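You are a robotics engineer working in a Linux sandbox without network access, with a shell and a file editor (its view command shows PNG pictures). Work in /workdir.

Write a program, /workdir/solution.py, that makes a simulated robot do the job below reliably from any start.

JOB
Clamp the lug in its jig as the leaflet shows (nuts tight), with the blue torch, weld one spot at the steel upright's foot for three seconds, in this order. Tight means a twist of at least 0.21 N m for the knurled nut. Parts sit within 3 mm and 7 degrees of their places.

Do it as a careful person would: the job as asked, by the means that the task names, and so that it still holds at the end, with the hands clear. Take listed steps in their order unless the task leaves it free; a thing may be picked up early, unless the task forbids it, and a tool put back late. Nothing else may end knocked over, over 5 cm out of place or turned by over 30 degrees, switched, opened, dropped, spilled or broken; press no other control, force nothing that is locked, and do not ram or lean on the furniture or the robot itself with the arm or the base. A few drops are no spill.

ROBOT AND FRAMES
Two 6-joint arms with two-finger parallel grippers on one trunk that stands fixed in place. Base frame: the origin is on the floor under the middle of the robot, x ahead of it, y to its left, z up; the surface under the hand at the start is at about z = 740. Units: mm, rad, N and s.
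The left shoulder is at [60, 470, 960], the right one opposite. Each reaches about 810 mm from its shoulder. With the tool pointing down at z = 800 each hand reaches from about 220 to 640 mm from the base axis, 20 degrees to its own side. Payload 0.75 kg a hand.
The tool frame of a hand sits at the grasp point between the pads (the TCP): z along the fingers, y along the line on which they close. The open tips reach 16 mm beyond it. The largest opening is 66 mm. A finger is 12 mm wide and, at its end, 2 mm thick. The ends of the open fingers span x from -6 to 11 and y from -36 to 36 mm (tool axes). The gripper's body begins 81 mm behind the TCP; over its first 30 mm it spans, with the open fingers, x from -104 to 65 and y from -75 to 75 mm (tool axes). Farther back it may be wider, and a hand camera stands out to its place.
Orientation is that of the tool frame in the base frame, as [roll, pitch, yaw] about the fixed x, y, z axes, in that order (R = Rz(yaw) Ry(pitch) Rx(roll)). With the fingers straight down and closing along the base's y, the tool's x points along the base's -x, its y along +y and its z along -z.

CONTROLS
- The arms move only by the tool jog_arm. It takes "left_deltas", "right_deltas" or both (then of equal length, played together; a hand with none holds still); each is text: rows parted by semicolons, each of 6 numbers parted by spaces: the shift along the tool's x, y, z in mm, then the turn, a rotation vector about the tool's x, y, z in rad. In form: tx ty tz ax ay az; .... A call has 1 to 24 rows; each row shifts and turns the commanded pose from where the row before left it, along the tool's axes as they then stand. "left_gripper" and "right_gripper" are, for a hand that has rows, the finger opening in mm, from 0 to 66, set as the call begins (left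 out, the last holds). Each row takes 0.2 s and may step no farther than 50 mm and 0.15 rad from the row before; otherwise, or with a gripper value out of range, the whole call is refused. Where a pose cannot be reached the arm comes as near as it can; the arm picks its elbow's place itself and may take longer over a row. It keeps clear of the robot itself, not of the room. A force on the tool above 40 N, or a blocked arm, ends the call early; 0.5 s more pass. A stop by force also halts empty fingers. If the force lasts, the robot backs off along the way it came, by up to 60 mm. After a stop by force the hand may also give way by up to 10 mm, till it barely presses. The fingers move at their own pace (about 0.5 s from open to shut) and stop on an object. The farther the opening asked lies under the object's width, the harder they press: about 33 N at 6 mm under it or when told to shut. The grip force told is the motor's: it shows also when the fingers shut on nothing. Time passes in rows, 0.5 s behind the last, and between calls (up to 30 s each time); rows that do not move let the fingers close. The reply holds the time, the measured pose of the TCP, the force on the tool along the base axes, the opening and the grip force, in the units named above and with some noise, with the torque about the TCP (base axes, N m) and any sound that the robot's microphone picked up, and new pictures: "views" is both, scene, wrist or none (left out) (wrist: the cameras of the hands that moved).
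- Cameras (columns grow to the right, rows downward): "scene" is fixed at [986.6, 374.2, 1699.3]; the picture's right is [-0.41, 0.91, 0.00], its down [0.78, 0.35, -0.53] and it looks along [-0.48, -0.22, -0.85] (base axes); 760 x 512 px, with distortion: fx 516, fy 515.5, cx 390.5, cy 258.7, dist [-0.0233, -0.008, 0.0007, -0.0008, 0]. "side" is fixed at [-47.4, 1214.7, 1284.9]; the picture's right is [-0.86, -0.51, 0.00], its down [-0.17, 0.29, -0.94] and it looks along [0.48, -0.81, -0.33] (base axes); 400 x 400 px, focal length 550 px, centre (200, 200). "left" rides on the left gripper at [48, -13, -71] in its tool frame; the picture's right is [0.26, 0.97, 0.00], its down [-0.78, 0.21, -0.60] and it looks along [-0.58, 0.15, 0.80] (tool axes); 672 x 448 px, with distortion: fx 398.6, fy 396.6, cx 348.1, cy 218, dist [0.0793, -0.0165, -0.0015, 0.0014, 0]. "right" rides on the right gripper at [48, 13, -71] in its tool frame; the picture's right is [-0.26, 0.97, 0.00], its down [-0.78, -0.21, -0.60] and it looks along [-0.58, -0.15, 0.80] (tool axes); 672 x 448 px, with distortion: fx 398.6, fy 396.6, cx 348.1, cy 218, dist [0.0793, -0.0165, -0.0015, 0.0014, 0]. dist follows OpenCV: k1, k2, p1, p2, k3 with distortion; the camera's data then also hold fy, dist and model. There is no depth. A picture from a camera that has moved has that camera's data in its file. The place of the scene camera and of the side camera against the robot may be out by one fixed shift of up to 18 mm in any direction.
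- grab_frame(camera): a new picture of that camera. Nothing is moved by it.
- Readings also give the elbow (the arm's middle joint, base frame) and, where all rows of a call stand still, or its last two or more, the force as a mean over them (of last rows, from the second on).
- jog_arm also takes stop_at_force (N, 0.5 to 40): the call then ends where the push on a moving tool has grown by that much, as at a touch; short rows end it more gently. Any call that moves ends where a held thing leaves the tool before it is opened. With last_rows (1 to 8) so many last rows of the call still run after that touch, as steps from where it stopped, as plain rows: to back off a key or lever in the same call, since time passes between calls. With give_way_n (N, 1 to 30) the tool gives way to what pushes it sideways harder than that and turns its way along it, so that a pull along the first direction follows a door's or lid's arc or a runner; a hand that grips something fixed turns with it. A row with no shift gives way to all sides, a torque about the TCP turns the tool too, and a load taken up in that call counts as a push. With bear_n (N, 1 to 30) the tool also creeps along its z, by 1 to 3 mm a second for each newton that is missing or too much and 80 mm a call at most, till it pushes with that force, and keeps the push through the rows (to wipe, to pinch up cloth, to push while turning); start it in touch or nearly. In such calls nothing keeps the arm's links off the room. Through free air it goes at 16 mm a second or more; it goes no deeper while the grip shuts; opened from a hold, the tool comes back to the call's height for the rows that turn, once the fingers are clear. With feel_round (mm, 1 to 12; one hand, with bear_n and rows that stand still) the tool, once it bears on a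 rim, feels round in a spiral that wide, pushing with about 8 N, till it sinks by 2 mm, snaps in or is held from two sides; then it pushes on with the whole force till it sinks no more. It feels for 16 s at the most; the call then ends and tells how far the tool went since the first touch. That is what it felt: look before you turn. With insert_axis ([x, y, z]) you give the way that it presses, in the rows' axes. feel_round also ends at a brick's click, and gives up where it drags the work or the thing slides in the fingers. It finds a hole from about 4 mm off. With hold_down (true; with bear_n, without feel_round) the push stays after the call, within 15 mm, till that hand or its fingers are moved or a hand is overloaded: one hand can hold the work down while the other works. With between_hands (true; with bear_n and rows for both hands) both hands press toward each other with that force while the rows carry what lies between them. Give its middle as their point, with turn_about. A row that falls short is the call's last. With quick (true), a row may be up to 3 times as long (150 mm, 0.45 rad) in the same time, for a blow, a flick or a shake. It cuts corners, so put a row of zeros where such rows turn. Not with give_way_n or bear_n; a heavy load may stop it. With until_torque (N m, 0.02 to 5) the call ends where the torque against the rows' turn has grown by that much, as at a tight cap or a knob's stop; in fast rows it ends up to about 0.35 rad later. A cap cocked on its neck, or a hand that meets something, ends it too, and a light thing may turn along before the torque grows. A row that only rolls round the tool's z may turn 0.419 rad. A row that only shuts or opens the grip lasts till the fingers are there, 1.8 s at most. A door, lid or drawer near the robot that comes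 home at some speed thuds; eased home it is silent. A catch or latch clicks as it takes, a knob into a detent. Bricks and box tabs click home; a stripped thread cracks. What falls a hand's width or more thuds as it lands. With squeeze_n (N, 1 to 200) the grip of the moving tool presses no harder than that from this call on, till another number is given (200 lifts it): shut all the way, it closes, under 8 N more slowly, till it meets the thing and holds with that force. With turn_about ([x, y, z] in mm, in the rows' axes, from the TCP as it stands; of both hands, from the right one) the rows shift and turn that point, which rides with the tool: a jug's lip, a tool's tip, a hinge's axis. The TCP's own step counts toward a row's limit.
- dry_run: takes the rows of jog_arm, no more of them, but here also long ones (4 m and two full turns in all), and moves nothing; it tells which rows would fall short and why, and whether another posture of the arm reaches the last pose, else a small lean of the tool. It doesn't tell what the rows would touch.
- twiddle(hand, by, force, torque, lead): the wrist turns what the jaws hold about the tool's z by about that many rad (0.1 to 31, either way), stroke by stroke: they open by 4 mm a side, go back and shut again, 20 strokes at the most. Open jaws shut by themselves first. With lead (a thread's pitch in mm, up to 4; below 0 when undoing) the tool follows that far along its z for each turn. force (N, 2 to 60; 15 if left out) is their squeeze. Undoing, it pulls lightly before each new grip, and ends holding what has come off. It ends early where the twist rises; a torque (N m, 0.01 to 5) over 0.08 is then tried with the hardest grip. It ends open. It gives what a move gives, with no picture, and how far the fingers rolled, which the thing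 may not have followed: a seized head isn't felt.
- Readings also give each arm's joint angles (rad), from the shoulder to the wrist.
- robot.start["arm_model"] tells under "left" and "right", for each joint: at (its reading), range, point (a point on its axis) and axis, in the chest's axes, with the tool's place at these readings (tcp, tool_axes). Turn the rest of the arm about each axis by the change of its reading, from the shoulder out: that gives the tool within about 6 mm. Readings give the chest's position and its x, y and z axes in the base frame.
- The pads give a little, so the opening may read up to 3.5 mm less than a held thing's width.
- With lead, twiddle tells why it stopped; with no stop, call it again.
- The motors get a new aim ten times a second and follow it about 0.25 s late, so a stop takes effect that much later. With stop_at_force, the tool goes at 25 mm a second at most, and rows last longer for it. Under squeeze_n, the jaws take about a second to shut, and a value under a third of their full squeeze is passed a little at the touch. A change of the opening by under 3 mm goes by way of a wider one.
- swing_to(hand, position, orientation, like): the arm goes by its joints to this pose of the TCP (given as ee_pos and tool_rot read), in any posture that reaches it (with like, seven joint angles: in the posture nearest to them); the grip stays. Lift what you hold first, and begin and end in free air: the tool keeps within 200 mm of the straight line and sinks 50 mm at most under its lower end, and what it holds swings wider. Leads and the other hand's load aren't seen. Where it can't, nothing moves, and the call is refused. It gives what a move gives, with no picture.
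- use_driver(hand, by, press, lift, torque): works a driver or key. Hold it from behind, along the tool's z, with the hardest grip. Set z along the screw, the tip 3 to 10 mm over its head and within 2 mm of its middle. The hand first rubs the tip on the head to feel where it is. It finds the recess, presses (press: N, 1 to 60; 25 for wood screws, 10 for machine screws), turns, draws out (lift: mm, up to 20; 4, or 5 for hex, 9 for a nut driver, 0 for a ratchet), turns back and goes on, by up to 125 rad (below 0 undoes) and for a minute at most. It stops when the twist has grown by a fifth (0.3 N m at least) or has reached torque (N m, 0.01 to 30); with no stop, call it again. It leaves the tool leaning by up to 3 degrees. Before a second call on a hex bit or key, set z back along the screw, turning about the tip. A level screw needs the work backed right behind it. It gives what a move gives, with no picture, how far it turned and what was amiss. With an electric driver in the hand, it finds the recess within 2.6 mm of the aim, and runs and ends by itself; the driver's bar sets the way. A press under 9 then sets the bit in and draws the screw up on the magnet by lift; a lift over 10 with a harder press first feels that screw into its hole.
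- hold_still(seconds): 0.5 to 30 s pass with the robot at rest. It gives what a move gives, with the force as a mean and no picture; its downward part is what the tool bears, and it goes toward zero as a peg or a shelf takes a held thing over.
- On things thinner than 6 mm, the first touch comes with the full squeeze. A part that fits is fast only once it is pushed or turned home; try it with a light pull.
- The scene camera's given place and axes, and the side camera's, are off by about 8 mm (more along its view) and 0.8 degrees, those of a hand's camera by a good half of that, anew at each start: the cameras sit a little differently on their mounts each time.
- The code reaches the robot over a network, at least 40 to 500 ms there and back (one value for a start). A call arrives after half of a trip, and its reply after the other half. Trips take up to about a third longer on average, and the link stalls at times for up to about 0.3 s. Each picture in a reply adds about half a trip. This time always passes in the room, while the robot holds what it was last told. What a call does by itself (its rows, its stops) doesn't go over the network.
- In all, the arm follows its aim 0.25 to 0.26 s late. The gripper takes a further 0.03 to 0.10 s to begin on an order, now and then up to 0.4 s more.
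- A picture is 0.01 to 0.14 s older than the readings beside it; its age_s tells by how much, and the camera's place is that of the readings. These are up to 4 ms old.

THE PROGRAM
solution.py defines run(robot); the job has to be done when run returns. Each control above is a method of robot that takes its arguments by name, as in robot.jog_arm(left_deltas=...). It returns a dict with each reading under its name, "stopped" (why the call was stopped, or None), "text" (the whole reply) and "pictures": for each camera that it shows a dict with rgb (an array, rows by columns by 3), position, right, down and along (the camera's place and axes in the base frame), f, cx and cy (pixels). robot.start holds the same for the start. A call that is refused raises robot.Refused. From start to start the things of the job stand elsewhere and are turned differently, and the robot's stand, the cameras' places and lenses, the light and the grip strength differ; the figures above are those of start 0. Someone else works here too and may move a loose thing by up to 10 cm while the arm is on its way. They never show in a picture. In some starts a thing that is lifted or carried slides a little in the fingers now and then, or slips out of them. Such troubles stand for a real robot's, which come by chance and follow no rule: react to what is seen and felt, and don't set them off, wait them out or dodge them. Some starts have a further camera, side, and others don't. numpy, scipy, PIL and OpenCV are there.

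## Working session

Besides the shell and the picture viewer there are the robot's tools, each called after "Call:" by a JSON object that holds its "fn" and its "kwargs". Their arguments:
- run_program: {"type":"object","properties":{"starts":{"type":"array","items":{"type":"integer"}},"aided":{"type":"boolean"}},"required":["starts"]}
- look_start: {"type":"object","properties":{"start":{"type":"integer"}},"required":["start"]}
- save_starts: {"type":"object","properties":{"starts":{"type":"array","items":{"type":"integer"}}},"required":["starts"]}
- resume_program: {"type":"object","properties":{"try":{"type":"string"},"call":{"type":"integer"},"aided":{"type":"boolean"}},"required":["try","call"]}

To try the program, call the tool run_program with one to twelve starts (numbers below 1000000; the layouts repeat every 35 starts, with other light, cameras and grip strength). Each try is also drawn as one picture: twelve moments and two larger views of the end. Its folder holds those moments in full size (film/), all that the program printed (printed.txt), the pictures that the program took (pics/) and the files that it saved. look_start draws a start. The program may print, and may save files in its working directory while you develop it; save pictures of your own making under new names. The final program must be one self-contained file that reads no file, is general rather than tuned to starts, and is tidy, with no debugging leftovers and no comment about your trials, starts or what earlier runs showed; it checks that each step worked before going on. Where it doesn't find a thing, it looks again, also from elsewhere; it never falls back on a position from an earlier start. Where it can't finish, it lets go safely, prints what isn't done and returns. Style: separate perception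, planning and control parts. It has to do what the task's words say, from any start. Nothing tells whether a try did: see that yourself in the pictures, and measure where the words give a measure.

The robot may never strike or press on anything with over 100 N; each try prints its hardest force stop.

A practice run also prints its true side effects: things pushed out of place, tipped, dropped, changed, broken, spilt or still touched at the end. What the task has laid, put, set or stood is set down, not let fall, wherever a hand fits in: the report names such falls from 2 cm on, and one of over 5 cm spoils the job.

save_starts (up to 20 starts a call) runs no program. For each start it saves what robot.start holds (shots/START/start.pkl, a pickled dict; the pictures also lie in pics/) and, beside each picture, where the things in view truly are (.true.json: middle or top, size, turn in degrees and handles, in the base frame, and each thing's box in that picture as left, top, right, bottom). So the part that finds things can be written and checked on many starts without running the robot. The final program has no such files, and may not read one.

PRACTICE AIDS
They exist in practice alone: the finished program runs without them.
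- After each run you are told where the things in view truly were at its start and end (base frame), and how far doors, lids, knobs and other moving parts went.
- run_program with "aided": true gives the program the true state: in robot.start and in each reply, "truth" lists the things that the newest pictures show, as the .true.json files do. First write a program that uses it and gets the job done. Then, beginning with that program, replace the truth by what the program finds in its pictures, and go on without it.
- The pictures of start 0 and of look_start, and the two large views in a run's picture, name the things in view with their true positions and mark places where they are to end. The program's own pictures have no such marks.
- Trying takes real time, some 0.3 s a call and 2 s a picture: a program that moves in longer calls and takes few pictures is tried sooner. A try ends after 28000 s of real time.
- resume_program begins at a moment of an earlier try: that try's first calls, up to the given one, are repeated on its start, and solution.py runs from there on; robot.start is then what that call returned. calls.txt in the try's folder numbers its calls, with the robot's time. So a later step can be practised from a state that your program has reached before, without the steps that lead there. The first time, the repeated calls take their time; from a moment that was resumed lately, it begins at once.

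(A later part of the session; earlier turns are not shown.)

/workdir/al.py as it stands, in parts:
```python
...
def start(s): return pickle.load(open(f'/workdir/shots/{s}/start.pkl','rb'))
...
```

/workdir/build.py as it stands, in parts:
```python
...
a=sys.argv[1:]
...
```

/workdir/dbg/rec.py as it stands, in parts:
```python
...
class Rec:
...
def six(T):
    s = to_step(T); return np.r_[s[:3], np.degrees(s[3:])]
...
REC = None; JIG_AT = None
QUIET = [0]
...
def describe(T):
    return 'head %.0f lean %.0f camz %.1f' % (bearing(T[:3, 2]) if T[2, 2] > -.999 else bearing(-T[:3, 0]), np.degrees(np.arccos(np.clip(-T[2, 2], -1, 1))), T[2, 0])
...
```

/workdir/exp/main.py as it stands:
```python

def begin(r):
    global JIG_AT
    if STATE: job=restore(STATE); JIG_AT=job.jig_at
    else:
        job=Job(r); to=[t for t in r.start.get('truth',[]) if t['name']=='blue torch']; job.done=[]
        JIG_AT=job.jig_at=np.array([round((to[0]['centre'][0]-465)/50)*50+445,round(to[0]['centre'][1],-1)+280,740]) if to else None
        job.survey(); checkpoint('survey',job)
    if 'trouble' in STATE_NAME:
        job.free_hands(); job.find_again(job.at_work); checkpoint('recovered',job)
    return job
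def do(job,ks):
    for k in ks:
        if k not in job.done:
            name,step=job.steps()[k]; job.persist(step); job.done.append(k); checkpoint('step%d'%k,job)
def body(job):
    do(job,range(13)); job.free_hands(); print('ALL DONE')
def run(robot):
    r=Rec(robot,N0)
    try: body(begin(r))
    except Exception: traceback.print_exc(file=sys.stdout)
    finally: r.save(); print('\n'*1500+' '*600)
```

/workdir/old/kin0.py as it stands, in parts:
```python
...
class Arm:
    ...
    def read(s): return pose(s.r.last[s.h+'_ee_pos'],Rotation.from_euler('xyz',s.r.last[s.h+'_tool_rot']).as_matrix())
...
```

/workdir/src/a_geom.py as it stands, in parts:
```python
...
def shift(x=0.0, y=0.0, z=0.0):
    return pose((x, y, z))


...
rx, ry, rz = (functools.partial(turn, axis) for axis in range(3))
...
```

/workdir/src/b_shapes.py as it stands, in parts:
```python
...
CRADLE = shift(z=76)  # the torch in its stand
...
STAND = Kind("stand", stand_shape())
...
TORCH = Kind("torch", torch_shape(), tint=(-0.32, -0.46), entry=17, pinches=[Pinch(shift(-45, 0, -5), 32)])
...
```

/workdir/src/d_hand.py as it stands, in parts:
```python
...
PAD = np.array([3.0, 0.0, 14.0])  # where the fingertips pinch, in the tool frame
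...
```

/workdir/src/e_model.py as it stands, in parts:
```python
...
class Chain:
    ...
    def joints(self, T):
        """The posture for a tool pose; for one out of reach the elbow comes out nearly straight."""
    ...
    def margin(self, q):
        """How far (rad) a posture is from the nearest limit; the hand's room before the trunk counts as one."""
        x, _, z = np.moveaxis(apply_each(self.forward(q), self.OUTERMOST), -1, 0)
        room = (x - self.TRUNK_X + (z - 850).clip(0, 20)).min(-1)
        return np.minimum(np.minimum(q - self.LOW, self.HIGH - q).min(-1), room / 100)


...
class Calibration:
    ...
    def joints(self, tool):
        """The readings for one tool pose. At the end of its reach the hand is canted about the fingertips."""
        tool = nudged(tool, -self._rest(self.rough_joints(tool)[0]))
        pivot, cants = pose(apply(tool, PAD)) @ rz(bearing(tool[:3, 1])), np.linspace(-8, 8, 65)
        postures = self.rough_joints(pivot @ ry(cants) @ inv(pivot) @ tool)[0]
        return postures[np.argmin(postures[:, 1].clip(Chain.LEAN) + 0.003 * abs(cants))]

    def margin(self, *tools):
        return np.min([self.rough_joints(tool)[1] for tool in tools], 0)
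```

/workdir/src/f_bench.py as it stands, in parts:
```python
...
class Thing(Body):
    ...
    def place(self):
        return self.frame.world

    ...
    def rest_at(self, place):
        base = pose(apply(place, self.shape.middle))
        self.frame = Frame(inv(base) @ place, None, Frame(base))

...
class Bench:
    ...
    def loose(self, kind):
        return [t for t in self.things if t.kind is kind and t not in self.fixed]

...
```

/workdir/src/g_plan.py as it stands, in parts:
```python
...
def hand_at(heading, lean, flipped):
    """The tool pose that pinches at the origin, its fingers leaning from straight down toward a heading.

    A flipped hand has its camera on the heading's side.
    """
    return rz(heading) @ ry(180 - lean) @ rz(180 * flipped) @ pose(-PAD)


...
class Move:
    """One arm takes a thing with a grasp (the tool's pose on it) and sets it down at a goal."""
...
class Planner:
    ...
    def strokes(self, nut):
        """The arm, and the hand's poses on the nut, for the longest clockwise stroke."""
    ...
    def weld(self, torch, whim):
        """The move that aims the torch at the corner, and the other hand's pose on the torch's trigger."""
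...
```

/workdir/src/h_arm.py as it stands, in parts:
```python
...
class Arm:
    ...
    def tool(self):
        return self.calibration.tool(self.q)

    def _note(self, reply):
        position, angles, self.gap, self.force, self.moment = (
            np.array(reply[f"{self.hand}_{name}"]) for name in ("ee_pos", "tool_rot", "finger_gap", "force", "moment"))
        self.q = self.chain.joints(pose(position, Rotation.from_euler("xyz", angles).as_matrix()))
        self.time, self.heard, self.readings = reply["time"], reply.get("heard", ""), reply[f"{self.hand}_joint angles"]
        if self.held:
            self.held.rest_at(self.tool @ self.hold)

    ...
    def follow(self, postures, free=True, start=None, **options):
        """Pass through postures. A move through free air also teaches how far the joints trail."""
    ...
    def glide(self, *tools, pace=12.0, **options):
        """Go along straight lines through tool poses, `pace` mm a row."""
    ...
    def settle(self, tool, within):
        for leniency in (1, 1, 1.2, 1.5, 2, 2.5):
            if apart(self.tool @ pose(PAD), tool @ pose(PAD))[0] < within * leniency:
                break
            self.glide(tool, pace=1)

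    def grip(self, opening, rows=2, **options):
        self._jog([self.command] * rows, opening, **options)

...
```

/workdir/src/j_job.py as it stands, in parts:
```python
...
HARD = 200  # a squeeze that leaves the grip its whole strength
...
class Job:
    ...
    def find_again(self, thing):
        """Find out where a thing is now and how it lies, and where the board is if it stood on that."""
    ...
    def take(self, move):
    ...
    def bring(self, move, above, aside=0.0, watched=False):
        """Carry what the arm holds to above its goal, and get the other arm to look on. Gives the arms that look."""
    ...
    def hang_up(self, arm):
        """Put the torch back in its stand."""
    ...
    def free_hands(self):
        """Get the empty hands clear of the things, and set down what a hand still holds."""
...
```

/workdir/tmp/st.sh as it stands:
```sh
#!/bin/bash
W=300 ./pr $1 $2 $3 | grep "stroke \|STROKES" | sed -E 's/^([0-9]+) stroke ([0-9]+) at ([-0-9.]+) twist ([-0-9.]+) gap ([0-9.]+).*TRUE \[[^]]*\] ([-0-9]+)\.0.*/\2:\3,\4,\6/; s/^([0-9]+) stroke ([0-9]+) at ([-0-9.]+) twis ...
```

```bash
cd /workdir; cat build.py; cat pr; cat sub.py; cat tile.py; tmp/st.sh 021:34; tmp/st.sh 021:0; grep STROKES runs/021_start{34,0}/printed.txt; cat src/e_model.py
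```

```text
"""python3 build.py [exp/file.py] [run:start call]  -> solution.py (debug);  python3 build.py final"""
import sys,glob,base64,zlib,re
import os
a=sys.argv[1:]
src=''.join(open(f).read() for f in sorted(glob.glob('src/[a-z]_*.py')))
if a[:1]==['final']:
    src=''.join(l for l in src.splitlines(True) if '#DBG' not in l)
    src=re.sub(r'\n{4,}','\n\n\n',src).rstrip()+'\n'
else:
    src+=open('dbg/rec.py').read(); blob=None; n=0; f=''
    if len(a)>1:
        n=int(a[2]); f=glob.glob('runs/'+a[1].replace(':','_start')+f'*/state_{n:04d}_*.pkl')[0]; print(f)
        blob=base64.b64encode(zlib.compress(open(f,'rb').read())).decode()
    src+=f'STATE={blob!r}\nN0={n}\nSTATE_NAME={f!r}\nSTOP={os.environ.get("STOP",9)}\n'+(open('exp/main.py').read() if a[0].startswith('exp/m_') else '')+open(a[0]).read()
compile(src,'solution.py','exec'); open('solution.py','w').write(src); print(len(src.splitlines()),'lines')
#!/bin/bash
# pr 012:4 [from [to]]
d=runs/$(echo $1 | sed 's/:/_start/'); d=$(ls -d $d ${d}_* 2>/dev/null | head -1)
grep -v '^ *$' $d/printed.txt | grep -v '^ *~*^*$' | awk -v a=${2:-0} -v b=${3:-99999} '{ if ($1 ~ /^[0-9]+$/) n=$1; if (n>=a && n<=b) print }' | tr -d "'" | sed 's/  */ /g; s/\[ /[/g; s/ \]/]/g' | cut -c1-${W:-200}
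def sub(p,*pairs):
    p='/workdir/src/'+[f for f in __import__('os').listdir('/workdir/src') if f.startswith(p+'_')][0] if len(p)==1 else p
    s=open(p).read()
    for a,b in zip(pairs[::2],pairs[1::2]):
        assert s.count(a)==1,(s.count(a),a)
        s=s.replace(a,b)
    open(p,'w').write(s)
import cv2,sys,numpy as np,glob
def tile(files,out,cols=3,scale=1.0,gamma=1.0):
    ims=[]
    for f in files:
        im=cv2.imread(f) if isinstance(f,str) else f.copy()
        if gamma!=1: im=(255*(im/255.)**gamma).astype(np.uint8)
        if ims or scale!=1:
            sz=(ims[0].shape[1],ims[0].shape[0]) if ims else (int(im.shape[1]*scale),int(im.shape[0]*scale))
            im=cv2.resize(im,sz,interpolation=cv2.INTER_AREA if sz[0]<im.shape[1] else cv2.INTER_CUBIC)
        if isinstance(f,str): cv2.putText(im,f.split('/')[-1][:-4],(5,im.shape[0]-8),0,0.6,(0,255,255),1)
        ims.append(im)
    while len(ims)%cols: ims.append(np.zeros_like(ims[0]))
    cv2.imwrite(out,np.vstack([np.hstack(ims[i:i+cols]) for i in range(0,len(ims),cols)]))
if __name__=='__main__':
    d=sorted(glob.glob('runs/'+sys.argv[1].replace(':','_start')+('' if ':' in sys.argv[1] else '_*')))[0]; cols=int(sys.argv[2]); sc=float(sys.argv[3])
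    fs=[]
    for n in sys.argv[4:]:
        g=sorted(glob.glob(f'{d}/pics/{n}*.png')) or sorted(glob.glob(f'{d}/{n}*.png')+glob.glob(f'{d}/{n}*.jpg'))
        fs.append(g[0])
    tile(fs,'tmp/a.png',cols,sc,1.0 if sys.argv[4][0]=="v" else 0.75)

 167 STROKES left 25 head -42 lean 0 camz -0.0 head 174 lean 0 camz -0.0  12:5.52,.15,-103 12:5.63,.10,122 12:5.45,.10,-21 12:5.50,.12,-164 12:3.96,.09,53 12:3.76,.08,-87 12:1.90,.07,129 12:3.05,.14,-15 12:2.52,.12,-158 12:1.41,.12,63 

 187 STROKES left 15 head 0 lean 35 camz -0.6 head -84 lean 35 camz -0.6  12:6.25,.18,66 12:6.19,.06,-8 12:5.81,.15,-96 12:5.58,.16,112 12:5.28,.18,111 12:4.89,.01,22 12:4.74,.18,-148 12:4.33,.11,-148 12:4.22,.18,130 12:3.91,.20,52 12:3.42,.12,-117 12:3.18,.12,-117 12:2.78,.03,150 12:2.90,.20,150 12:2.77,.13,-8 12:2.43,.19,-8 12:2.02,.15,-96 12:1.83,.13,83 12:1.48,.18,83 12:1.30,.14,2 12:1.02,.20,-68 
runs/021_start34/printed.txt:167 STROKES left 25 head -42 lean 0 camz -0.0 head 174 lean 0 camz -0.0
runs/021_start0/printed.txt:187 STROKES left 15 head 0 lean 35 camz -0.6 head -84 lean 35 camz -0.6

# ======================================================================================
# Perception: where an arm truly is
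# ======================================================================================

class Chain:
    """An arm's kinematics, for one posture or an array of them.

    The joints are: the waist's bearing, the upper arm's lean from the vertical, the elbow's bend,
    the forearm's roll, the wrist's bend and the tool's roll.
    """

    LOW = np.array([-2.0, -0.6, 0.30, -1.9, 0.22, -3.0])
    HIGH = np.array([2.0, 1.44, 2.6, 1.9, 2.15, 3.0])
    LEAN = 1.40  # the upper arm leans no farther; what it lacks to HIGH is made up by canting the hand
    OUTERMOST = np.array([(0, 75, -81), (0, -75, -81), (65, 0, -81), (-104, 0, -110), (0, 0, -200)], float)
    TRUNK_X = 192.0  # the robot keeps these points of its hands ahead of this

    def __init__(self, model, chest):
        points = np.array([model["point"][k] for k in (1, 3, 5)] + [model["tcp"]])
        self.shoulder = points[0] + np.round(chest)
        self.links = np.linalg.norm(np.diff(points, axis=0), axis=1)

    def forward(self, q):
        forearm = turns(2, q[..., 0]) @ turns(1, q[..., 1] + q[..., 2])
        parts = (turns(2, q[..., 0]) @ turns(1, q[..., 1]), forearm,
                 forearm @ turns(2, q[..., 3]) @ turns(1, q[..., 4]) @ turns(2, q[..., 5]))
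        T = np.zeros(q.shape[:-1] + (4, 4))
        T[..., :3, :3], T[..., 3, 3] = parts[2], 1
        T[..., :3, 3] = self.shoulder + sum(R[..., 2] * length for R, length in zip(parts, self.links))
        return T

    def joints(self, T):
        """The posture for a tool pose; for one out of reach the elbow comes out nearly straight."""
        upper, fore, hand = self.links
        x, y, z = np.moveaxis(T[..., :3, 3] - T[..., :3, 2] * hand - self.shoulder, -1, 0)
        waist = np.arctan2(y, x)
        elbow = np.arccos(np.clip((x * x + y * y + z * z - upper ** 2 - fore ** 2) / (2 * upper * fore), -1, 0.99))
        lean = np.arctan2(np.hypot(x, y), z) - np.arctan2(fore * np.sin(elbow), upper + fore * np.cos(elbow))
        M = np.swapaxes(turns(2, waist) @ turns(1, lean + elbow), -1, -2) @ T[..., :3, :3]
        return np.stack([waist, lean, elbow, np.arctan2(M[..., 1, 2], M[..., 0, 2]),
                         np.arccos(M[..., 2, 2].clip(-1, 1)), np.arctan2(M[..., 2, 1], -M[..., 2, 0])], -1)

    def elbow(self, q):
        return self.shoulder + (turns(2, q[..., 0]) @ turns(1, q[..., 1]))[..., 2] * self.links[0]

    def margin(self, q):
        """How far (rad) a posture is from the nearest limit; the hand's room before the trunk counts as one."""
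        x, _, z = np.moveaxis(apply_each(self.forward(q), self.OUTERMOST), -1, 0)
        room = (x - self.TRUNK_X + (z - 850).clip(0, 20)).min(-1)
        return np.minimum(np.minimum(q - self.LOW, self.HIGH - q).min(-1), room / 100)


def mismatch(A, B):
    """The shift and the turn, along the base's axes, that lead from poses A to poses B."""
    spin = Rotation.from_matrix(B[..., :3, :3] @ np.swapaxes(A[..., :3, :3], -1, -2)).as_rotvec()
    return np.concatenate([B[..., :3, 3] - A[..., :3, 3], spin], -1)


def nudged(T, step):
    return pose(T[:3, 3] + step[:3], Rotation.from_rotvec(step[3:]).as_matrix() @ T[:3, :3])


class Calibration:
    """Learns from sightings of the jig where the tool is at given readings.

    Its terms are the joints' offsets, the sag of shoulder and elbow, a shift and a turn of the base, and a shift
    of the tool. What they leave unexplained is spread smoothly over nearby postures.
    """

    PRIOR = np.r_[np.radians([1.5, 1.0, 1.2, 3.0, 1.8, 2.2, 0.3, 0.3]), 11, 11, 0.7, 2, 0.5, 0.5, 0.7]
    REST = spread(0.7, 0.2)
    SMOOTH = np.array([0.6, 0.4, 0.6, 0.8, 0.7, 1.5])
    MEMORY = 60

    def __init__(self, chain):
        self.chain, self.terms, self.sightings = chain, np.zeros(len(self.PRIOR)), []
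        self.origin = np.array([450.0, 0.0, 740.0])  # the world's origin in the base frame, until the jig is found

    def _base(self, terms):
        return rz(terms[11]) @ pose(terms[8:11] - self.origin)

    def _offsets(self, q, terms):
        sag = np.zeros_like(q)
        sag[..., 1], sag[..., 2] = terms[6] * np.sin(q[..., 1]), terms[7] * np.sin(q[..., 1] + q[..., 2])
        return terms[:6] + sag

    def _model(self, q, terms):
        return self._base(terms) @ self.chain.forward(q + self._offsets(q, terms)) @ pose(terms[12:])

    def _slopes(self, q):
        now = self._model(q, self.terms)
        return np.stack([mismatch(now, self._model(q, self.terms + d)).ravel() * 100
                         for d in np.diag(self.PRIOR) / 100], -1)

    def _kinship(self, a, b):
        near = np.exp(-0.5 * (((a[:, None] - b[None]) / self.SMOOTH) ** 2).sum(-1))
        return np.kron(near, np.diag(self.REST ** 2))

    def add(self, q, tool, covariance):
        self.sightings.append((q, tool, 4 * covariance + np.diag(spread(0.15, 0.04) ** 2)))
        if len(self.sightings) > self.MEMORY:
            distances = [np.abs((s[0] - q) / self.SMOOTH).sum() for s in self.sightings[:-1]]
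            del self.sightings[int(np.argmin(distances))]
        self.postures, tools, noises = map(np.array, zip(*self.sightings))
        rest = self._kinship(self.postures, self.postures) + block_diag(*noises)
        for _ in range(2):
            self.slopes = self._slopes(self.postures)
            self.factor = cho_factor(self.slopes @ self.slopes.T + rest)
            misses = mismatch(self._model(self.postures, self.terms), tools).ravel()
            self.pull = cho_solve(self.factor, misses + self.slopes @ (self.terms / self.PRIOR))
            self.terms = self.PRIOR * (self.slopes.T @ self.pull)

    def _rest(self, q):
        return self._kinship(q[None], self.postures) @ self.pull if self.sightings else np.zeros(6)

    def tool(self, q):
        return nudged(self._model(q, self.terms), self._rest(q))

    def limbs(self, q):
        """The tool's poses and the elbow's places for an array of postures."""
        return self._model(q, self.terms), apply(self._base(self.terms), self.chain.elbow(q + self.terms[:6]))

    def doubt(self, q):
        """How far (mm, degrees) the tool may be from where it is thought to be."""
        slopes = self._slopes(q)
        covariance = slopes @ slopes.T + np.diag(self.REST ** 2)
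        if self.sightings:
            link = slopes @ self.slopes.T + self._kinship(q[None], self.postures)
            covariance -= link @ cho_solve(self.factor, link.T)
        doubts = np.sqrt(np.diag(covariance))
        return doubts[:3].max(), np.degrees(doubts[3:].max())

    def rough_joints(self, tools):
        """The readings for tool poses, within a millimetre or two, and their margins."""
        true = self.chain.joints(inv(self._base(self.terms)) @ tools @ pose(-self.terms[12:]))
        q = true - self._offsets(true - self.terms[:6], self.terms)
        return q, np.minimum(self.chain.margin(q), true[..., 2] - Chain.LOW[2])

    def joints(self, tool):
        """The readings for one tool pose. At the end of its reach the hand is canted about the fingertips."""
        tool = nudged(tool, -self._rest(self.rough_joints(tool)[0]))
        pivot, cants = pose(apply(tool, PAD)) @ rz(bearing(tool[:3, 1])), np.linspace(-8, 8, 65)
        postures = self.rough_joints(pivot @ ry(cants) @ inv(pivot) @ tool)[0]
        return postures[np.argmin(postures[:, 1].clip(Chain.LEAN) + 0.003 * abs(cants))]

    def margin(self, *tools):
        return np.min([self.rough_joints(tool)[1] for tool in tools], 0)
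```

```bash
cd /workdir; python3 - <<'E'
s=open('build.py').read()
s=s.replace('''    src+=open('dbg/rec.py').read(); blob=None; n=0; f=''
    if len(a)>1:
        n=int(a[2]); f=glob.glob('runs/'+a[1].replace(':','_start')+f'*/state_{n:04d}_*.pkl')[0]; print(f)
        blob=base64.b64encode(zlib.compress(open(f,'rb').read())).decode()
    src+=f'STATE={blob!r}\\nN0={n}\\nSTATE_NAME={f!r}\\nSTOP={os.environ.get("STOP",9)}\\n'+''','''    src+=open('dbg/rec.py').read(); states=[]
    for r,n in zip(a[1::2],a[2::2]):
        n=int(n); d='runs/'+r.replace(':','_start'); d=d if os.path.isdir(d) else glob.glob(d+'_*')[0]; f=sorted(glob.glob(d+f'/state_{n:04d}_*.pkl'),key=os.path.getmtime)[-1]; print(f)
        t=[float(l.split()[1]) for l in open(d+'/calls.txt') if l.split()[:1]==[str(n)]][0]
        states.append((t,n,f,base64.b64encode(zlib.compress(open(f,'rb').read())).decode()))
    src+=f'STATES={states!r}\\n'+''')
open('build.py','w').write(s)
s=open('exp/main.py').read()
s=s.replace('''    r=Rec(robot,N0)''','''    global STATE,STATE_NAME
    _,N0,STATE_NAME,STATE=min(STATES+[(0,0,'',None)],key=lambda s:abs(s[0]-robot.start['time']))
    r=Rec(robot,N0)''')
open('exp/main.py','w').write(s)
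E
cat > exp/m_2.py <<'E'

def nut_exp(job):
    nut=job.at_work; arm,grasps=job.planner.strokes(nut); nut.rest_at(shift(*nut.place[:2,3],40))
    vertical=grasps[0][2,2]<-0.99
    def g(h,z=8,lean=None,fl=None): return nut.place@shift(z=z-8)@rz(h)@grasps[len(grasps)//2]
    def rep(tag):
        tr=min([t for t in REC.last['truth'] if 'nut' in t['name']],key=lambda t:-t['centre'][2])
        tw=(arm.moment + np.cross(arm.force, arm.tool[:3, :3] @ PAD) / 1000)[2]
        print(REC.n,tag,'yaw',tr['yaw'],'tw %.2f'%tw,'gap %.1f'%arm.gap,'dq',(1000*(arm.command-arm.q)).round(0),'F',arm.force.round(0))
    def sweep_(a,b,z,step=4,sq=HARD):
        arm.glide(g(a,z),pace=3,opening=44); arm.settle(g(a,z),0.7); arm.grip(0,rows=4,squeeze_n=sq); rep('grip z%g'%z)
        turn(a,b,z,step)
    def turn(a,b,z,step):
        for h in np.arange(a,b,step*np.sign(b-a))[1:]:
            arm.follow([arm.calibration.joints(g(h,z))],free=False); rep('h%g'%h)
    def rel(): arm.grip(44,rows=2)
    sweep_(-30,30,8,5); turn(25,-45,8,3); rel()
    sweep_(20,-20,4.5,5); rel()
    sweep_(20,-20,13,5); rel()
    print('idle'); turn(-20,20,8,10); turn(20,-20,8,10)
    if vertical:
        arm.glide(g(0,6),pace=3); arm.settle(g(0,6),0.7)
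        for k in (dict(by=1.5,torque=0.21,lead=1.25),dict(by=1.5,torque=0.6,lead=1.25),dict(by=-1.2,force=60),dict(by=3,torque=0.21,lead=1.25),dict(by=1.5,torque=0.3,lead=1.25),dict(by=1.5,torque=1,force=60,lead=1.25)):
            r=REC.twiddle(hand=arm.hand,**k); arm._note(r); print(k,[l for l in r['text'].split('\n') if 'roll' in l or 'twist' in l or 'stop' in l],r['stopped']); rep('tw')
def torch_exp(job):
    (torch,), (stand,) = job.bench.loose(TORCH), job.bench.loose(STAND)
    move,squeeze=job.planner.weld(torch,0); arm=move.arm; pinch=move.pinch
    print('planned',describe(torch.place@move.grasp))
    def true_torch():
        t=[t for t in REC.last['truth'] if t['name']=='blue torch'][0]; t2=[t for t in REC.last['truth'] if t['name']=='blue torch trigger']
        return np.array(t['centre'])-JIG_AT,t['yaw'],t['tilt'],'expected tilt %.0f'%np.degrees(np.arccos(torch.place[2,2]))
    QUIET[0]=1
    for x,z,lean,fl in ((-45,-4,45,0),(-35,-3,55,0),(-45,-12,0,0),(-45,-10,35,0),(-30,-5,0,0)):
        move.grasp=shift(x,0,z)@hand_at(0,lean,fl)
        print('GRASP',x,z,lean,fl,'margins',arm.calibration.margin(torch.place@move.grasp),arm.calibration.margin(move.goal@move.grasp))
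        job.take(move); print(REC.n,' lifted',true_torch(),arm.gap)
        job.bring(move,35,-25); print(REC.n,' there',true_torch())
        REC.hold_still(seconds=5); print(REC.n,' later',true_torch())
        job.bring(Move(0,arm,torch,goal=stand.place@CRADLE),45); print(REC.n,' back',true_torch())
        try: job.hang_up(arm)
        except Trouble as e: print(e); job.free_hands(); job.find_again(torch)
        print(REC.n,' hung',true_torch(),six(torch.place))
def body(job):
    (nut_exp if 'run_down' in STATE_NAME else torch_exp)(job)
E
python3 build.py exp/m_2.py 021:34 240 021:0 339 021:3 367
```

```text
runs/021_start34/state_0240_run_down.pkl
runs/021_start0/state_0339_run_down.pkl
runs/021_start3/state_0367_step11.pkl
2229 lines
```

Call:
{"fn": "resume_program", "kwargs": {"try": "021_start34", "call": 240, "aided": true}}

```text
start 34: the program ran to its end; ended at 739 s after 85 calls; force stops 0; side effects: none; picture: runs/022_start34/film.png
truly, at the start (base frame, mm): slotted plate middle [339.0, 407.0, 764.0], turned -89.0 degrees; steel upright middle [433.0, 469.0, 785.0], turned 1.0 degrees; gusset middle [435.0, 409.0, 771.0], turned -89.0 degrees; strap clamp middle [374.0, 238.0, 746.0], turned -45.0 degrees; gusset middle [436.0, 349.0, 771.0], turned -89.0 degrees; strap clamp middle [383.0, 158.0, 746.0], turned 111.0 degrees; knurled nut middle [366.0, -111.0, 749.0], turned 141.0 degrees; knurled nut middle [321.0, -212.0, 749.0], turned -9.0 degrees; blue torch middle [465.0, -261.0, 796.0], turned -90.0 degrees; blue torch trigger middle [465.0, -260.0, 835.0], slid to -0.0 (shut 0.0, open 5.0); slotted board middle [389.0, 408.0, 750.0], turned -89.0 degrees; leaflet middle [729.0, 332.0, 873.0], turned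 -102.0 degrees
truly, at the end (base frame, mm): slotted plate middle [445.0, 20.0, 764.0], turned 0.0 degrees; steel upright middle [433.0, 469.0, 785.0], turned 1.0 degrees; gusset middle [435.0, 409.0, 771.0], turned -89.0 degrees; strap clamp middle [368.0, 20.0, 774.0], turned 179.0 degrees; gusset middle [436.0, 349.0, 771.0], turned -89.0 degrees; strap clamp middle [383.0, 158.0, 746.0], turned 111.0 degrees; knurled nut middle [366.0, -111.0, 749.0], turned 141.0 degrees; knurled nut middle [372.0, 20.0, 789.0], turned -6.0 degrees; blue torch middle [465.0, -261.0, 796.0], turned -90.0 degrees; blue torch trigger middle [465.0, -260.0, 835.0], slid to -0.0 (shut 0.0, open 5.0); blue torch hose middle [619.0, -411.0, 756.0]; slotted board middle [389.0, 408.0, 750.0], turned -89.0 degrees
truly, parts that move: blue torch trigger slides from 0 (shut) to 5 (open) mm: -0 at the start, -0 to -0 on the way, -0 at the end
 gap 44.6 dq [    5.   -46.    47.    -2.   -20. -1009.] F [ 3. -4.  0.]
{'by': 1.5, 'torque': 1, 'force': 60, 'lead': 1.25} ['fingers rolled: 1.449', 'stopped: the twist at the wrist rose to the torque asked for'] the twist at the wrist rose to the torque asked for
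325 tw yaw -6.0 tw 0.09 gap 65.9 dq [    8.   -78.    62.   -20.   -15. -1561.] F [ 3. -4. -0.]
calls 325 pics 1 wait 196 total 197
```

Call:
{"fn": "resume_program", "kwargs": {"try": "021_start0", "call": 339, "aided": true}}

```text
start 0: the program ran to its end; ended at 767 s after 79 calls; force stops 0; side effects: none; picture: runs/023_start0/film.png
truly, at the start (base frame, mm): slotted plate middle [460.0, 435.0, 764.0], turned -123.0 degrees; steel upright middle [572.0, 434.0, 785.0], turned -33.0 degrees; gusset middle [540.0, 383.0, 771.0], turned -123.0 degrees; strap clamp middle [386.0, 138.0, 746.0], turned -137.0 degrees; gusset middle [508.0, 333.0, 771.0], turned -123.0 degrees; strap clamp middle [567.0, 190.0, 746.0], turned 117.0 degrees; knurled nut middle [424.0, -169.0, 749.0], turned -5.0 degrees; knurled nut middle [399.0, -455.0, 749.0], turned -101.0 degrees; blue torch middle [515.0, -261.0, 796.0], turned -90.0 degrees; slotted board middle [502.0, 408.0, 750.0], turned -123.0 degrees; blue torch trigger middle [515.0, -260.0, 835.0], slid to -0.0 (shut 0.0, open 5.0)
truly, at the end (base frame, mm): slotted plate middle [495.0, 20.0, 764.0], turned 0.0 degrees; steel upright middle [572.0, 434.0, 785.0], turned -33.0 degrees; gusset middle [540.0, 383.0, 771.0], turned -123.0 degrees; strap clamp middle [572.0, 21.0, 774.0], turned -2.0 degrees; gusset middle [508.0, 333.0, 771.0], turned -123.0 degrees; strap clamp middle [567.0, 190.0, 746.0], turned 117.0 degrees; knurled nut middle [424.0, -169.0, 749.0], turned -5.0 degrees; knurled nut middle [568.0, 20.0, 789.0], turned 137.0 degrees; blue torch middle [515.0, -261.0, 796.0], turned -90.0 degrees; blue torch trigger middle [515.0, -260.0, 835.0], slid to -0.0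 (shut 0.0, open 5.0); slotted board middle [502.0, 408.0, 750.0], turned -123.0 degrees; leaflet middle [806.0, 334.0, 873.0], turned -102.0 degrees; blue torch hose middle [669.0, -411.0, 756.0]
truly, parts that move: blue torch trigger slides from 0 (shut) to 5 (open) mm: -0 at the start, -0 to -0 on the way, -0 at the end; tack welder switch turns from 0 (shut) to 90 (open) degrees: 90 at the start, 90 to 90 on the way, 90 at the end
] F [ 5. -4. -3.]
415 h10 yaw 137.0 tw -0.08 gap 44.3 dq [ -7. -16.   0.  15. -15. -19.] F [-6.  6.  2.]
416 h10 yaw 137.0 tw 0.04 gap 44.3 dq [  1. -16.  -0.  19.  -8. -18.] F [-2.  1.  1.]
417 h0 yaw 137.0 tw 0.04 gap 44.3 dq [  2. -49.  13.   3. -15.  -4.] F [ 7. -7. -3.]
418 h-10 yaw 137.0 tw 0.05 gap 44.3 dq [  1. -12. -15.  -4.  -5.   8.] F [-7.  6.  2.]
calls 418 pics 1 wait 101 total 102
```

Call:
{"fn": "resume_program", "kwargs": {"try": "021_start3", "call": 367, "aided": true}}

```text
start 3: the program ran to its end; ended at 605 s after 0 calls; force stops 0; side effects: none; picture: runs/024_start3/film.png
truly, at the start (base frame, mm): slotted plate middle [493.0, 375.0, 764.0], turned -82.0 degrees; steel upright middle [579.0, 447.0, 785.0], turned 8.0 degrees; gusset middle [588.0, 388.0, 771.0], turned -82.0 degrees; strap clamp middle [416.0, 175.0, 746.0], turned -29.0 degrees; gusset middle [596.0, 328.0, 771.0], turned -82.0 degrees; strap clamp middle [586.0, 111.0, 746.0], turned -24.0 degrees; knurled nut middle [351.0, -180.0, 749.0], turned 107.0 degrees; knurled nut middle [356.0, -412.0, 749.0], turned 103.0 degrees; blue torch middle [515.0, -311.0, 796.0], turned -90.0 degrees; blue torch trigger middle [515.0, -310.0, 835.0], slid to -0.0 (shut 0.0, open 5.0); slotted board middle [542.0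, 382.0, 750.0], turned -82.0 degrees
truly, at the end (base frame, mm): slotted plate middle [495.0, -30.0, 764.0], turned 0.0 degrees; steel upright middle [495.0, -37.0, 796.0], turned 0.0 degrees; gusset middle [470.0, -18.0, 782.0], turned 0.0 degrees; strap clamp middle [416.0, 175.0, 746.0], turned -29.0 degrees; gusset middle [520.0, -18.0, 782.0], turned 0.0 degrees; strap clamp middle [586.0, 111.0, 746.0], turned -24.0 degrees; knurled nut middle [351.0, -180.0, 749.0], turned 107.0 degrees; knurled nut middle [356.0, -412.0, 749.0], turned 103.0 degrees; blue torch middle [515.0, -311.0, 796.0], turned -90.0 degrees; blue torch trigger middle [515.0, -310.0, 835.0], slid to -0.0 (shut 0.0, open 5.0); leaflet middle [779.0, 183.0, 873.0], turned -88.0 degrees; slotted board middle [541.0, 382.0, 750.0], turned -82.0 degrees; blue torch hose middle [669.0, -461.0, 756.0]
truly, parts that move: blue torch trigger slides from 0 (shut) to 5 (open) mm: -0 at the start, -0 to -0 on the way, -0 at the end; tack welder switch turns from 0 (shut) to 90 (open) degrees: 90 at the start, 90 to 90 on the way, 90 at the end
^^^^^^^^^^
  File "solution.py", line 2229, in body
    (nut_exp if 'run_down' in STATE_NAME else torch_exp)(job)
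    ~~~~~~~~~~~~~~~~~~~~~~~~~~~~~~~~~~~~~~~~~~~~~~~~~~~~^^^^^
  File "solution.py", line 2211, in torch_exp
    (torch,), (stand,) = job.bench.loose(TORCH), job.bench.loose(STAND)
    ^^^^^^^^
ValueError: not enough values to unpack (expected 1, got 0)
calls 367 pics 1 wait 0 total 0
```

```bash
cd /workdir; ls runs | tail -3; ./pr 022:34
```

```text
022_start34
023_start0
024_start3
245 grip z8 yaw 39.0 tw -0.04 gap 29.2 dq [3. -55. 37. -0. -19. 4.] F [4. -6. -0.]
246 h-25 yaw 44.0 tw -0.17 gap 29.2 dq [4. -33. 27. -4. -28. -3.] F [-6. 10. -1.]
247 h-20 yaw 49.0 tw -0.08 gap 29.2 dq [10. -55. 36. 2. -17. 3.] F [6. -9. -0.]
248 h-15 yaw 54.0 tw -0.07 gap 29.2 dq [11. -32. 27. 2. -28. 3.] F [-7. 10. 0.]
249 h-10 yaw 59.0 tw -0.12 gap 29.2 dq [11. -30. 41. 1. -24. 2.] F [-2. 2. 3.]
250 h-5 yaw 64.0 tw -0.09 gap 29.2 dq [10. -35. 32. 2. -34. -3.] F [-7. 10. 2.]
251 h0 yaw 69.0 tw -0.07 gap 29.2 dq [11. -57. 40. 2. -25. -1.] F [7. -10. 0.]
252 h5 yaw 74.0 tw -0.11 gap 29.2 dq [12. -32. 26. -0. -28. 2.] F [-7. 10. 0.]
253 h10 yaw 79.0 tw -0.12 gap 29.2 dq [11. -31. 42. 2. -26. -2.] F [3. -5. 8.]
254 h15 yaw 84.0 tw -0.10 gap 29.2 dq [11. -30. 41. 1. -25. 3.] F [-0. 1. 3.]
255 h20 yaw 89.0 tw -0.10 gap 29.2 dq [11. -32. 25. 1. -29. 2.] F [-2. 4. 4.]
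256 h25 yaw 94.0 tw -0.10 gap 29.2 dq [11. -31. 42. 1. -26. -3.] F [4. -4. 9.]
257 h22 yaw 92.0 tw 0.10 gap 29.2 dq [11. -31. 43. 1. -27. 12.] F [-2. 1. 5.]
258 h19 yaw 89.0 tw 0.08 gap 29.2 dq [11. -32. 44. 1. -28. 14.] F [-3. 2. 4.]
259 h16 yaw 86.0 tw 0.15 gap 29.2 dq [11. -56. 38. 1. -23. 13.] F [6. -9. 0.]
260 h13 yaw 83.0 tw 0.08 gap 29.2 dq [12. -34. 29. -0. -32. 18.] F [-8. 8. 0.]
261 h10 yaw 80.0 tw 0.11 gap 29.2 dq [12. -55. 37. -1. -21. 22.] F [7. -11. -2.]
262 h7 yaw 77.0 tw 0.06 gap 29.2 dq [11. -30. 21. 1. -24. 14.] F [-6. 8. 0.]
263 h4 yaw 74.0 tw 0.07 gap 29.2 dq [11. -32. 25. 2. -28. 11.] F [-6. 8. 1.]
264 h1 yaw 71.0 tw 0.13 gap 29.2 dq [11. -54. 34. 1. -18. 15.] F [7. -10. 0.]
265 h-2 yaw 68.0 tw 0.07 gap 29.2 dq [11. -27. 17. 2. -18. 13.] F [-6. 8. 1.]
266 h-5 yaw 65.0 tw 0.04 gap 29.2 dq [11. -30. 22. 2. -25. 11.] F [-6. 8. 1.]
267 h-8 yaw 62.0 tw 0.12 gap 29.2 dq [11. -33. 28. 2. -30. 12.] F [2. -3. 4.]
268 h-11 yaw 59.0 tw 0.09 gap 29.2 dq [11. -55. 37. 1. -21. 13.] F [4. -7. 0.]
269 h-14 yaw 56.0 tw 0.09 gap 29.2 dq [11. -33. 27. 1. -29. 13.] F [-8. 9. -0.]
270 h-17 yaw 54.0 tw 0.15 gap 29.2 dq [11. -55. 37. 0. -20. 19.] F [6. -10. 0.]
271 h-20 yaw 50.0 tw 0.03 gap 29.2 dq [11. -31. 23. 1. -23. 13.] F [-6. 8. -0.]
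272 h-23 yaw 48.0 tw 0.07 gap 29.2 dq [10. -32. 25. 2. -25. 17.] F [-6. 8. -0.]
273 h-26 yaw 45.0 tw 0.15 gap 29.2 dq [10. -58. 42. 2. -23. 17.] F [7. -11. -0.]
274 h-29 yaw 42.0 tw 0.15 gap 29.2 dq [10. -56. 39. 1. -19. 18.] F [8. -11. -0.]
275 h-32 yaw 39.0 tw 0.05 gap 29.2 dq [11. -56. 19. 1. -18. 13.] F [0. -1. -7.]
276 h-35 yaw 36.0 tw 0.09 gap 29.2 dq [10. -58. 22. 2. -21. 14.] F [-2. 1. -4.]
277 h-38 yaw 33.0 tw 0.08 gap 29.2 dq [10. -58. 22. 2. -21. 14.] F [-1. 1. -7.]
278 h-41 yaw 30.0 tw 0.07 gap 29.2 dq [11. -59. 26. 1. -25. 18.] F [-1. 1. -5.]
279 h-44 yaw 27.0 tw 0.13 gap 29.2 dq [11. -57. 40. -0. -20. 20.] F [7. -12. 0.]
285 grip z4.5 yaw 28.0 tw 0.07 gap 28.8 dq [13. -58. 22. -2. -21. 11.] F [-1. 2. -2.]
286 h15 yaw 23.0 tw 0.12 gap 28.8 dq [13. -59. 23. -2. -19. 21.] F [3. -5. -1.]
287 h10 yaw 18.0 tw 0.14 gap 28.8 dq [13. -60. 24. -2. -20. 19.] F [3. -6. -2.]
288 h5 yaw 13.0 tw 0.10 gap 28.8 dq [11. -56. 37. 1. -13. 13.] F [8. -12. -0.]
289 h0 yaw 8.0 tw 0.07 gap 28.8 dq [3. -58. 22. 5. -17. 10.] F [-4. 5. -6.]
290 h-5 yaw 3.0 tw 0.12 gap 28.8 dq [3. -58. 22. 5. -16. 13.] F [3. -3. -2.]
291 h-10 yaw -2.0 tw 0.11 gap 28.8 dq [3. -59. 23. 5. -17. 11.] F [6. -8. 1.]
292 h-15 yaw -6.0 tw 0.15 gap 28.8 dq [3. -52. 27. 4. -1. 15.] F [10. -14. 1.]
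299 grip z13 yaw -5.0 tw 0.05 gap 29.2 dq [12. -30. 21. 5. -19. 4.] F [-4. 4. 0.]
300 h15 yaw -10.0 tw 0.05 gap 29.2 dq [3. -29. 40. 4. -16. 12.] F [1. -2. 2.]
301 h10 yaw -15.0 tw 0.12 gap 29.2 dq [3. -29. 40. 4. -16. 14.] F [2. -2. 3.]
302 h5 yaw -20.0 tw 0.11 gap 29.2 dq [3. -31. 44. 4. -20. 15.] F [2. -3. 4.]
303 h0 yaw -25.0 tw 0.15 gap 29.2 dq [4. -59. 40. 3. -16. 11.] F [10. -13. -4.]
304 h-5 yaw -30.0 tw 0.11 gap 29.2 dq [3. -57. 36. 3. -12. 14.] F [7. -13. -4.]
305 h-10 yaw -35.0 tw 0.10 gap 29.2 dq [4. -27. 36. 2. -11. 11.] F [-1. 2. 1.]
306 h-15 yaw -40.0 tw 0.14 gap 29.2 dq [4. -28. 39. 1. -14. 14.] F [1. -2. 2.]
idle
308 h-10 yaw -40.0 tw -0.07 gap 43.9 dq [4. -32. 45. -0. -32. 1.] F [0. 1. 2.]
309 h0 yaw -40.0 tw -0.05 gap 43.9 dq [5. -28. 32. 1. -20. -2.] F [0. 0. 2.]
310 h10 yaw -40.0 tw -0.09 gap 43.9 dq [11. -30. 21. 1. -26. -8.] F [-4. 6. 0.]
311 h10 yaw -40.0 tw -0.03 gap 43.9 dq [12. -29. 33. 2. -20. 0.] F [0. 0. 1.]
312 h0 yaw -40.0 tw 0.07 gap 43.9 dq [2. -57. 22. 1. -22. 9.] F [2. -3. -2.]
313 h-10 yaw -40.0 tw 0.07 gap 43.9 dq [3. -55. 32. 1. -17. 10.] F [6. -9. -3.]
{by: 1.5, torque: 0.21, lead: 1.25} [fingers rolled: 1.501] None
320 tw yaw -125.0 tw 0.04 gap 44.6 dq [3. -31. 21. 3. -16. -1490.] F [4. -5. -1.]
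{by: 1.5, torque: 0.6, lead: 1.25} [fingers rolled: 1.501] None
321 tw yaw 150.0 tw 0.07 gap 44.6 dq [0. -33. 28. 1. -32. -886.] F [-2. 1. 0.]
{by: -1.2, force: 60} [fingers rolled: -1.204] None
322 tw yaw -142.0 tw -0.07 gap 44.3 dq [1. -30. 23. -4. -23. 312.] F [-1. 2. -0.]
{by: 3, torque: 0.21, lead: 1.25} [fingers rolled: 3.002] None
323 tw yaw 48.0 tw 0.03 gap 44.6 dq [1. -31. 16. -0. -20. -574.] F [-2. 2. -0.]
{by: 1.5, torque: 0.3, lead: 1.25} [fingers rolled: 1.501] None
324 tw yaw 18.0 tw 0.08 gap 44.6 dq [5. -46. 47. -2. -20. -1009.] F [3. -4. 0.]
{by: 1.5, torque: 1, force: 60, lead: 1.25} [fingers rolled: 1.449, stopped: the twist at the wrist rose to the torque asked for] the twist at the wrist rose to the torque asked for
325 tw yaw -6.0 tw 0.09 gap 65.9 dq [8. -78. 62. -20. -15. -1561.] F [3. -4. -0.]
calls 325 pics 1 wait 196 total 197
```

```bash
cd /workdir; ./pr 023:0 | cut -c1-100
```

```text
345 grip z8 yaw -156.0 tw -0.08 gap 28.9 dq [6. -46. 7. -15. -15. 13.] F [6. -6. -0.]
346 h-25 yaw -150.0 tw -0.14 gap 28.9 dq [-7. -42. 15. 1. -5. -5.] F [13. -9. 1.]
347 h-20 yaw -144.0 tw -0.16 gap 28.9 dq [-7. -40. 12. 4. 1. -7.] F [13. -10. -0.]
348 h-15 yaw -139.0 tw -0.11 gap 28.7 dq [-7. -42. 19. 0. -8. -6.] F [13. -11. 0.]
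349 h-10 yaw -134.0 tw -0.06 gap 28.7 dq [-7. -42. 19. -2. -9. 0.] F [11. -8. 0.]
350 h-5 yaw -129.0 tw -0.07 gap 28.7 dq [-7. -43. 23. -1. -12. -3.] F [10. -8. -0.]
351 h0 yaw -124.0 tw -0.04 gap 28.7 dq [-8. -44. 2. 4. -13. -5.] F [5. -2. 0.]
352 h5 yaw -119.0 tw -0.07 gap 28.7 dq [-10. -22. 4. 14. -16. -18.] F [-6. 7. 1.]
353 h10 yaw -114.0 tw -0.11 gap 28.7 dq [-10. -17. -7. 13. -2. -19.] F [-3. 4. 1.]
354 h15 yaw -108.0 tw -0.09 gap 28.7 dq [-8. -23. 9. 5. -20. -4.] F [-5. 7. 2.]
355 h20 yaw -103.0 tw -0.16 gap 28.7 dq [-10. -20. 1. 10. -9. -14.] F [-5. 8. 2.]
356 h25 yaw -98.0 tw -0.09 gap 28.7 dq [-9. -18. -4. 6. -5. -7.] F [-6. 8. 2.]
357 h22 yaw -100.0 tw 0.11 gap 28.7 dq [3. -45. 28. 4. -15. -2.] F [9. -9. 0.]
358 h19 yaw -102.0 tw 0.07 gap 28.7 dq [4. -44. 24. -2. -13. 1.] F [9. -10. 0.]
359 h16 yaw -104.0 tw 0.04 gap 28.3 dq [4. -44. 26. 1. -17. -2.] F [9. -10. 0.]
360 h13 yaw -107.0 tw 0.05 gap 28.3 dq [4. -39. 11. -6. 0. 4.] F [9. -10. 0.]
361 h10 yaw -109.0 tw -0.01 gap 28.3 dq [4. -21. 4. 2. -19. -0.] F [-10. 8. 5.]
362 h7 yaw -112.0 tw 0.10 gap 28.3 dq [4. -41. 18. -3. -8. 4.] F [8. -8. -0.]
363 h4 yaw -115.0 tw 0.05 gap 28.3 dq [5. -20. 0. -11. -15. 15.] F [-8. 6. 5.]
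364 h1 yaw -117.0 tw 0.03 gap 28.3 dq [5. -22. 4. -12. -17. 17.] F [-3. 3. 7.]
365 h-2 yaw -121.0 tw 0.04 gap 28.3 dq [4. -22. 3. -5. -16. 4.] F [-5. 3. 4.]
366 h-5 yaw -123.0 tw 0.07 gap 28.3 dq [4. -21. -0. -4. -12. 4.] F [-7. 6. 5.]
367 h-8 yaw -126.0 tw 0.08 gap 28.3 dq [4. -21. 1. -10. -14. 9.] F [-10. 7. 3.]
368 h-11 yaw -129.0 tw 0.10 gap 28.3 dq [4. -16. -11. 1. -3. -4.] F [-8. 6. 2.]
369 h-14 yaw -132.0 tw 0.06 gap 28.3 dq [5. -15. -11. -9. -3. 11.] F [-9. 7. 2.]
370 h-17 yaw -135.0 tw 0.11 gap 28.3 dq [5. -18. -6. -12. -8. 15.] F [-8. 6. 3.]
371 h-20 yaw -138.0 tw 0.10 gap 28.3 dq [6. -18. -3. -17. -11. 20.] F [-8. 6. 1.]
372 h-23 yaw -141.0 tw 0.13 gap 28.3 dq [5. -15. -12. -6. -1. 6.] F [-9. 7. 3.]
373 h-26 yaw -144.0 tw 0.08 gap 28.3 dq [6. -16. -8. -12. -6. 14.] F [-9. 6. 1.]
374 h-29 yaw -147.0 tw 0.12 gap 28.3 dq [5. -18. -5. -10. -10. 7.] F [-8. 6. 3.]
375 h-32 yaw -150.0 tw 0.12 gap 28.3 dq [5. -19. -1. -14. -14. 13.] F [-11. 7. 3.]
376 h-35 yaw -152.0 tw 0.15 gap 28.3 dq [5. -10. -23. -6. 5. 5.] F [-8. 5. 2.]
377 h-38 yaw -155.0 tw 0.15 gap 28.3 dq [6. -13. -14. -12. -4. 12.] F [-12. 7. 4.]
378 h-41 yaw -159.0 tw 0.08 gap 28.3 dq [4. -24. 8. -12. -23. 8.] F [-14. 10. 3.]
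379 h-44 yaw -161.0 tw 0.21 gap 28.3 dq [5. -27. 15. -15. -24. 18.] F [-13. 9. 5.]
388 grip z4.5 yaw -161.0 tw 0.08 gap 28.5 dq [-9. -22. 1. 12. -6. -12.] F [-0. 3. 2.]
389 h15 yaw -165.0 tw 0.11 gap 28.3 dq [5. -41. 11. -11. 9. 12.] F [12. -12. -4.]
390 h10 yaw -170.0 tw 0.11 gap 28.3 dq [4. -43. 18. -2. -0. -1.] F [10. -11. -2.]
391 h5 yaw -174.0 tw 0.25 gap 28.3 dq [3. -40. 11. 4. 9. 1.] F [14. -13. -3.]
392 h0 yaw -177.0 tw 0.34 gap 28.5 dq [5. -18. -10. -2. 10. 22.] F [0. -4. -1.]
393 h-5 yaw 178.0 tw 0.20 gap 28.3 dq [5. -18. -1. -2. -3. 14.] F [-1. -0. -2.]
394 h-10 yaw 173.0 tw 0.12 gap 28.3 dq [4. -14. -11. 6. 8. -3.] F [-2. -1. -2.]
395 h-15 yaw 168.0 tw 0.11 gap 28.3 dq [7. -18. 1. -14. -6. 21.] F [-4. 3. 2.]
404 grip z13 yaw 168.0 tw 0.03 gap 28.7 dq [-10. -18. -0. 13. -8. -14.] F [-2. 3. 3.]
405 h15 yaw 166.0 tw 0.12 gap 28.3 dq [4. -44. 12. -3. -2. 3.] F [10. -12. -4.]
406 h10 yaw 161.0 tw 0.07 gap 28.3 dq [4. -40. 4. -2. 7. -0.] F [9. -10. -4.]
407 h5 yaw 156.0 tw 0.05 gap 28.3 dq [4. -18. 2. 6. -14. -7.] F [-2. 2. 3.]
408 h0 yaw 151.0 tw 0.06 gap 28.3 dq [5. -14. 11. -1. 0. 0.] F [5. -6. 5.]
409 h-5 yaw 146.0 tw 0.09 gap 28.3 dq [5. -13. -9. 5. 1. -9.] F [-3. 2. 1.]
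410 h-10 yaw 141.0 tw 0.12 gap 28.3 dq [6. -13. -7. -3. -1. 1.] F [-5. 1. 0.]
411 h-15 yaw 137.0 tw 0.09 gap 28.3 dq [6. -14. -4. -4. -5. 7.] F [-8. 4. 2.]
idle
413 h-10 yaw 137.0 tw -0.13 gap 44.3 dq [-15. -17. 13. 7. -11. -9.] F [6. -3. 5.]
414 h0 yaw 137.0 tw -0.05 gap 44.3 dq [-10. -41. 4. 14. -13. -19.] F [5. -4. -3.]
415 h10 yaw 137.0 tw -0.08 gap 44.3 dq [-7. -16. 0. 15. -15. -19.] F [-6. 6. 2.]
416 h10 yaw 137.0 tw 0.04 gap 44.3 dq [1. -16. -0. 19. -8. -18.] F [-2. 1. 1.]
417 h0 yaw 137.0 tw 0.04 gap 44.3 dq [2. -49. 13. 3. -15. -4.] F [7. -7. -3.]
418 h-10 yaw 137.0 tw 0.05 gap 44.3 dq [1. -12. -15. -4. -5. 8.] F [-7. 6. 2.]
calls 418 pics 1 wait 101 total 102
```

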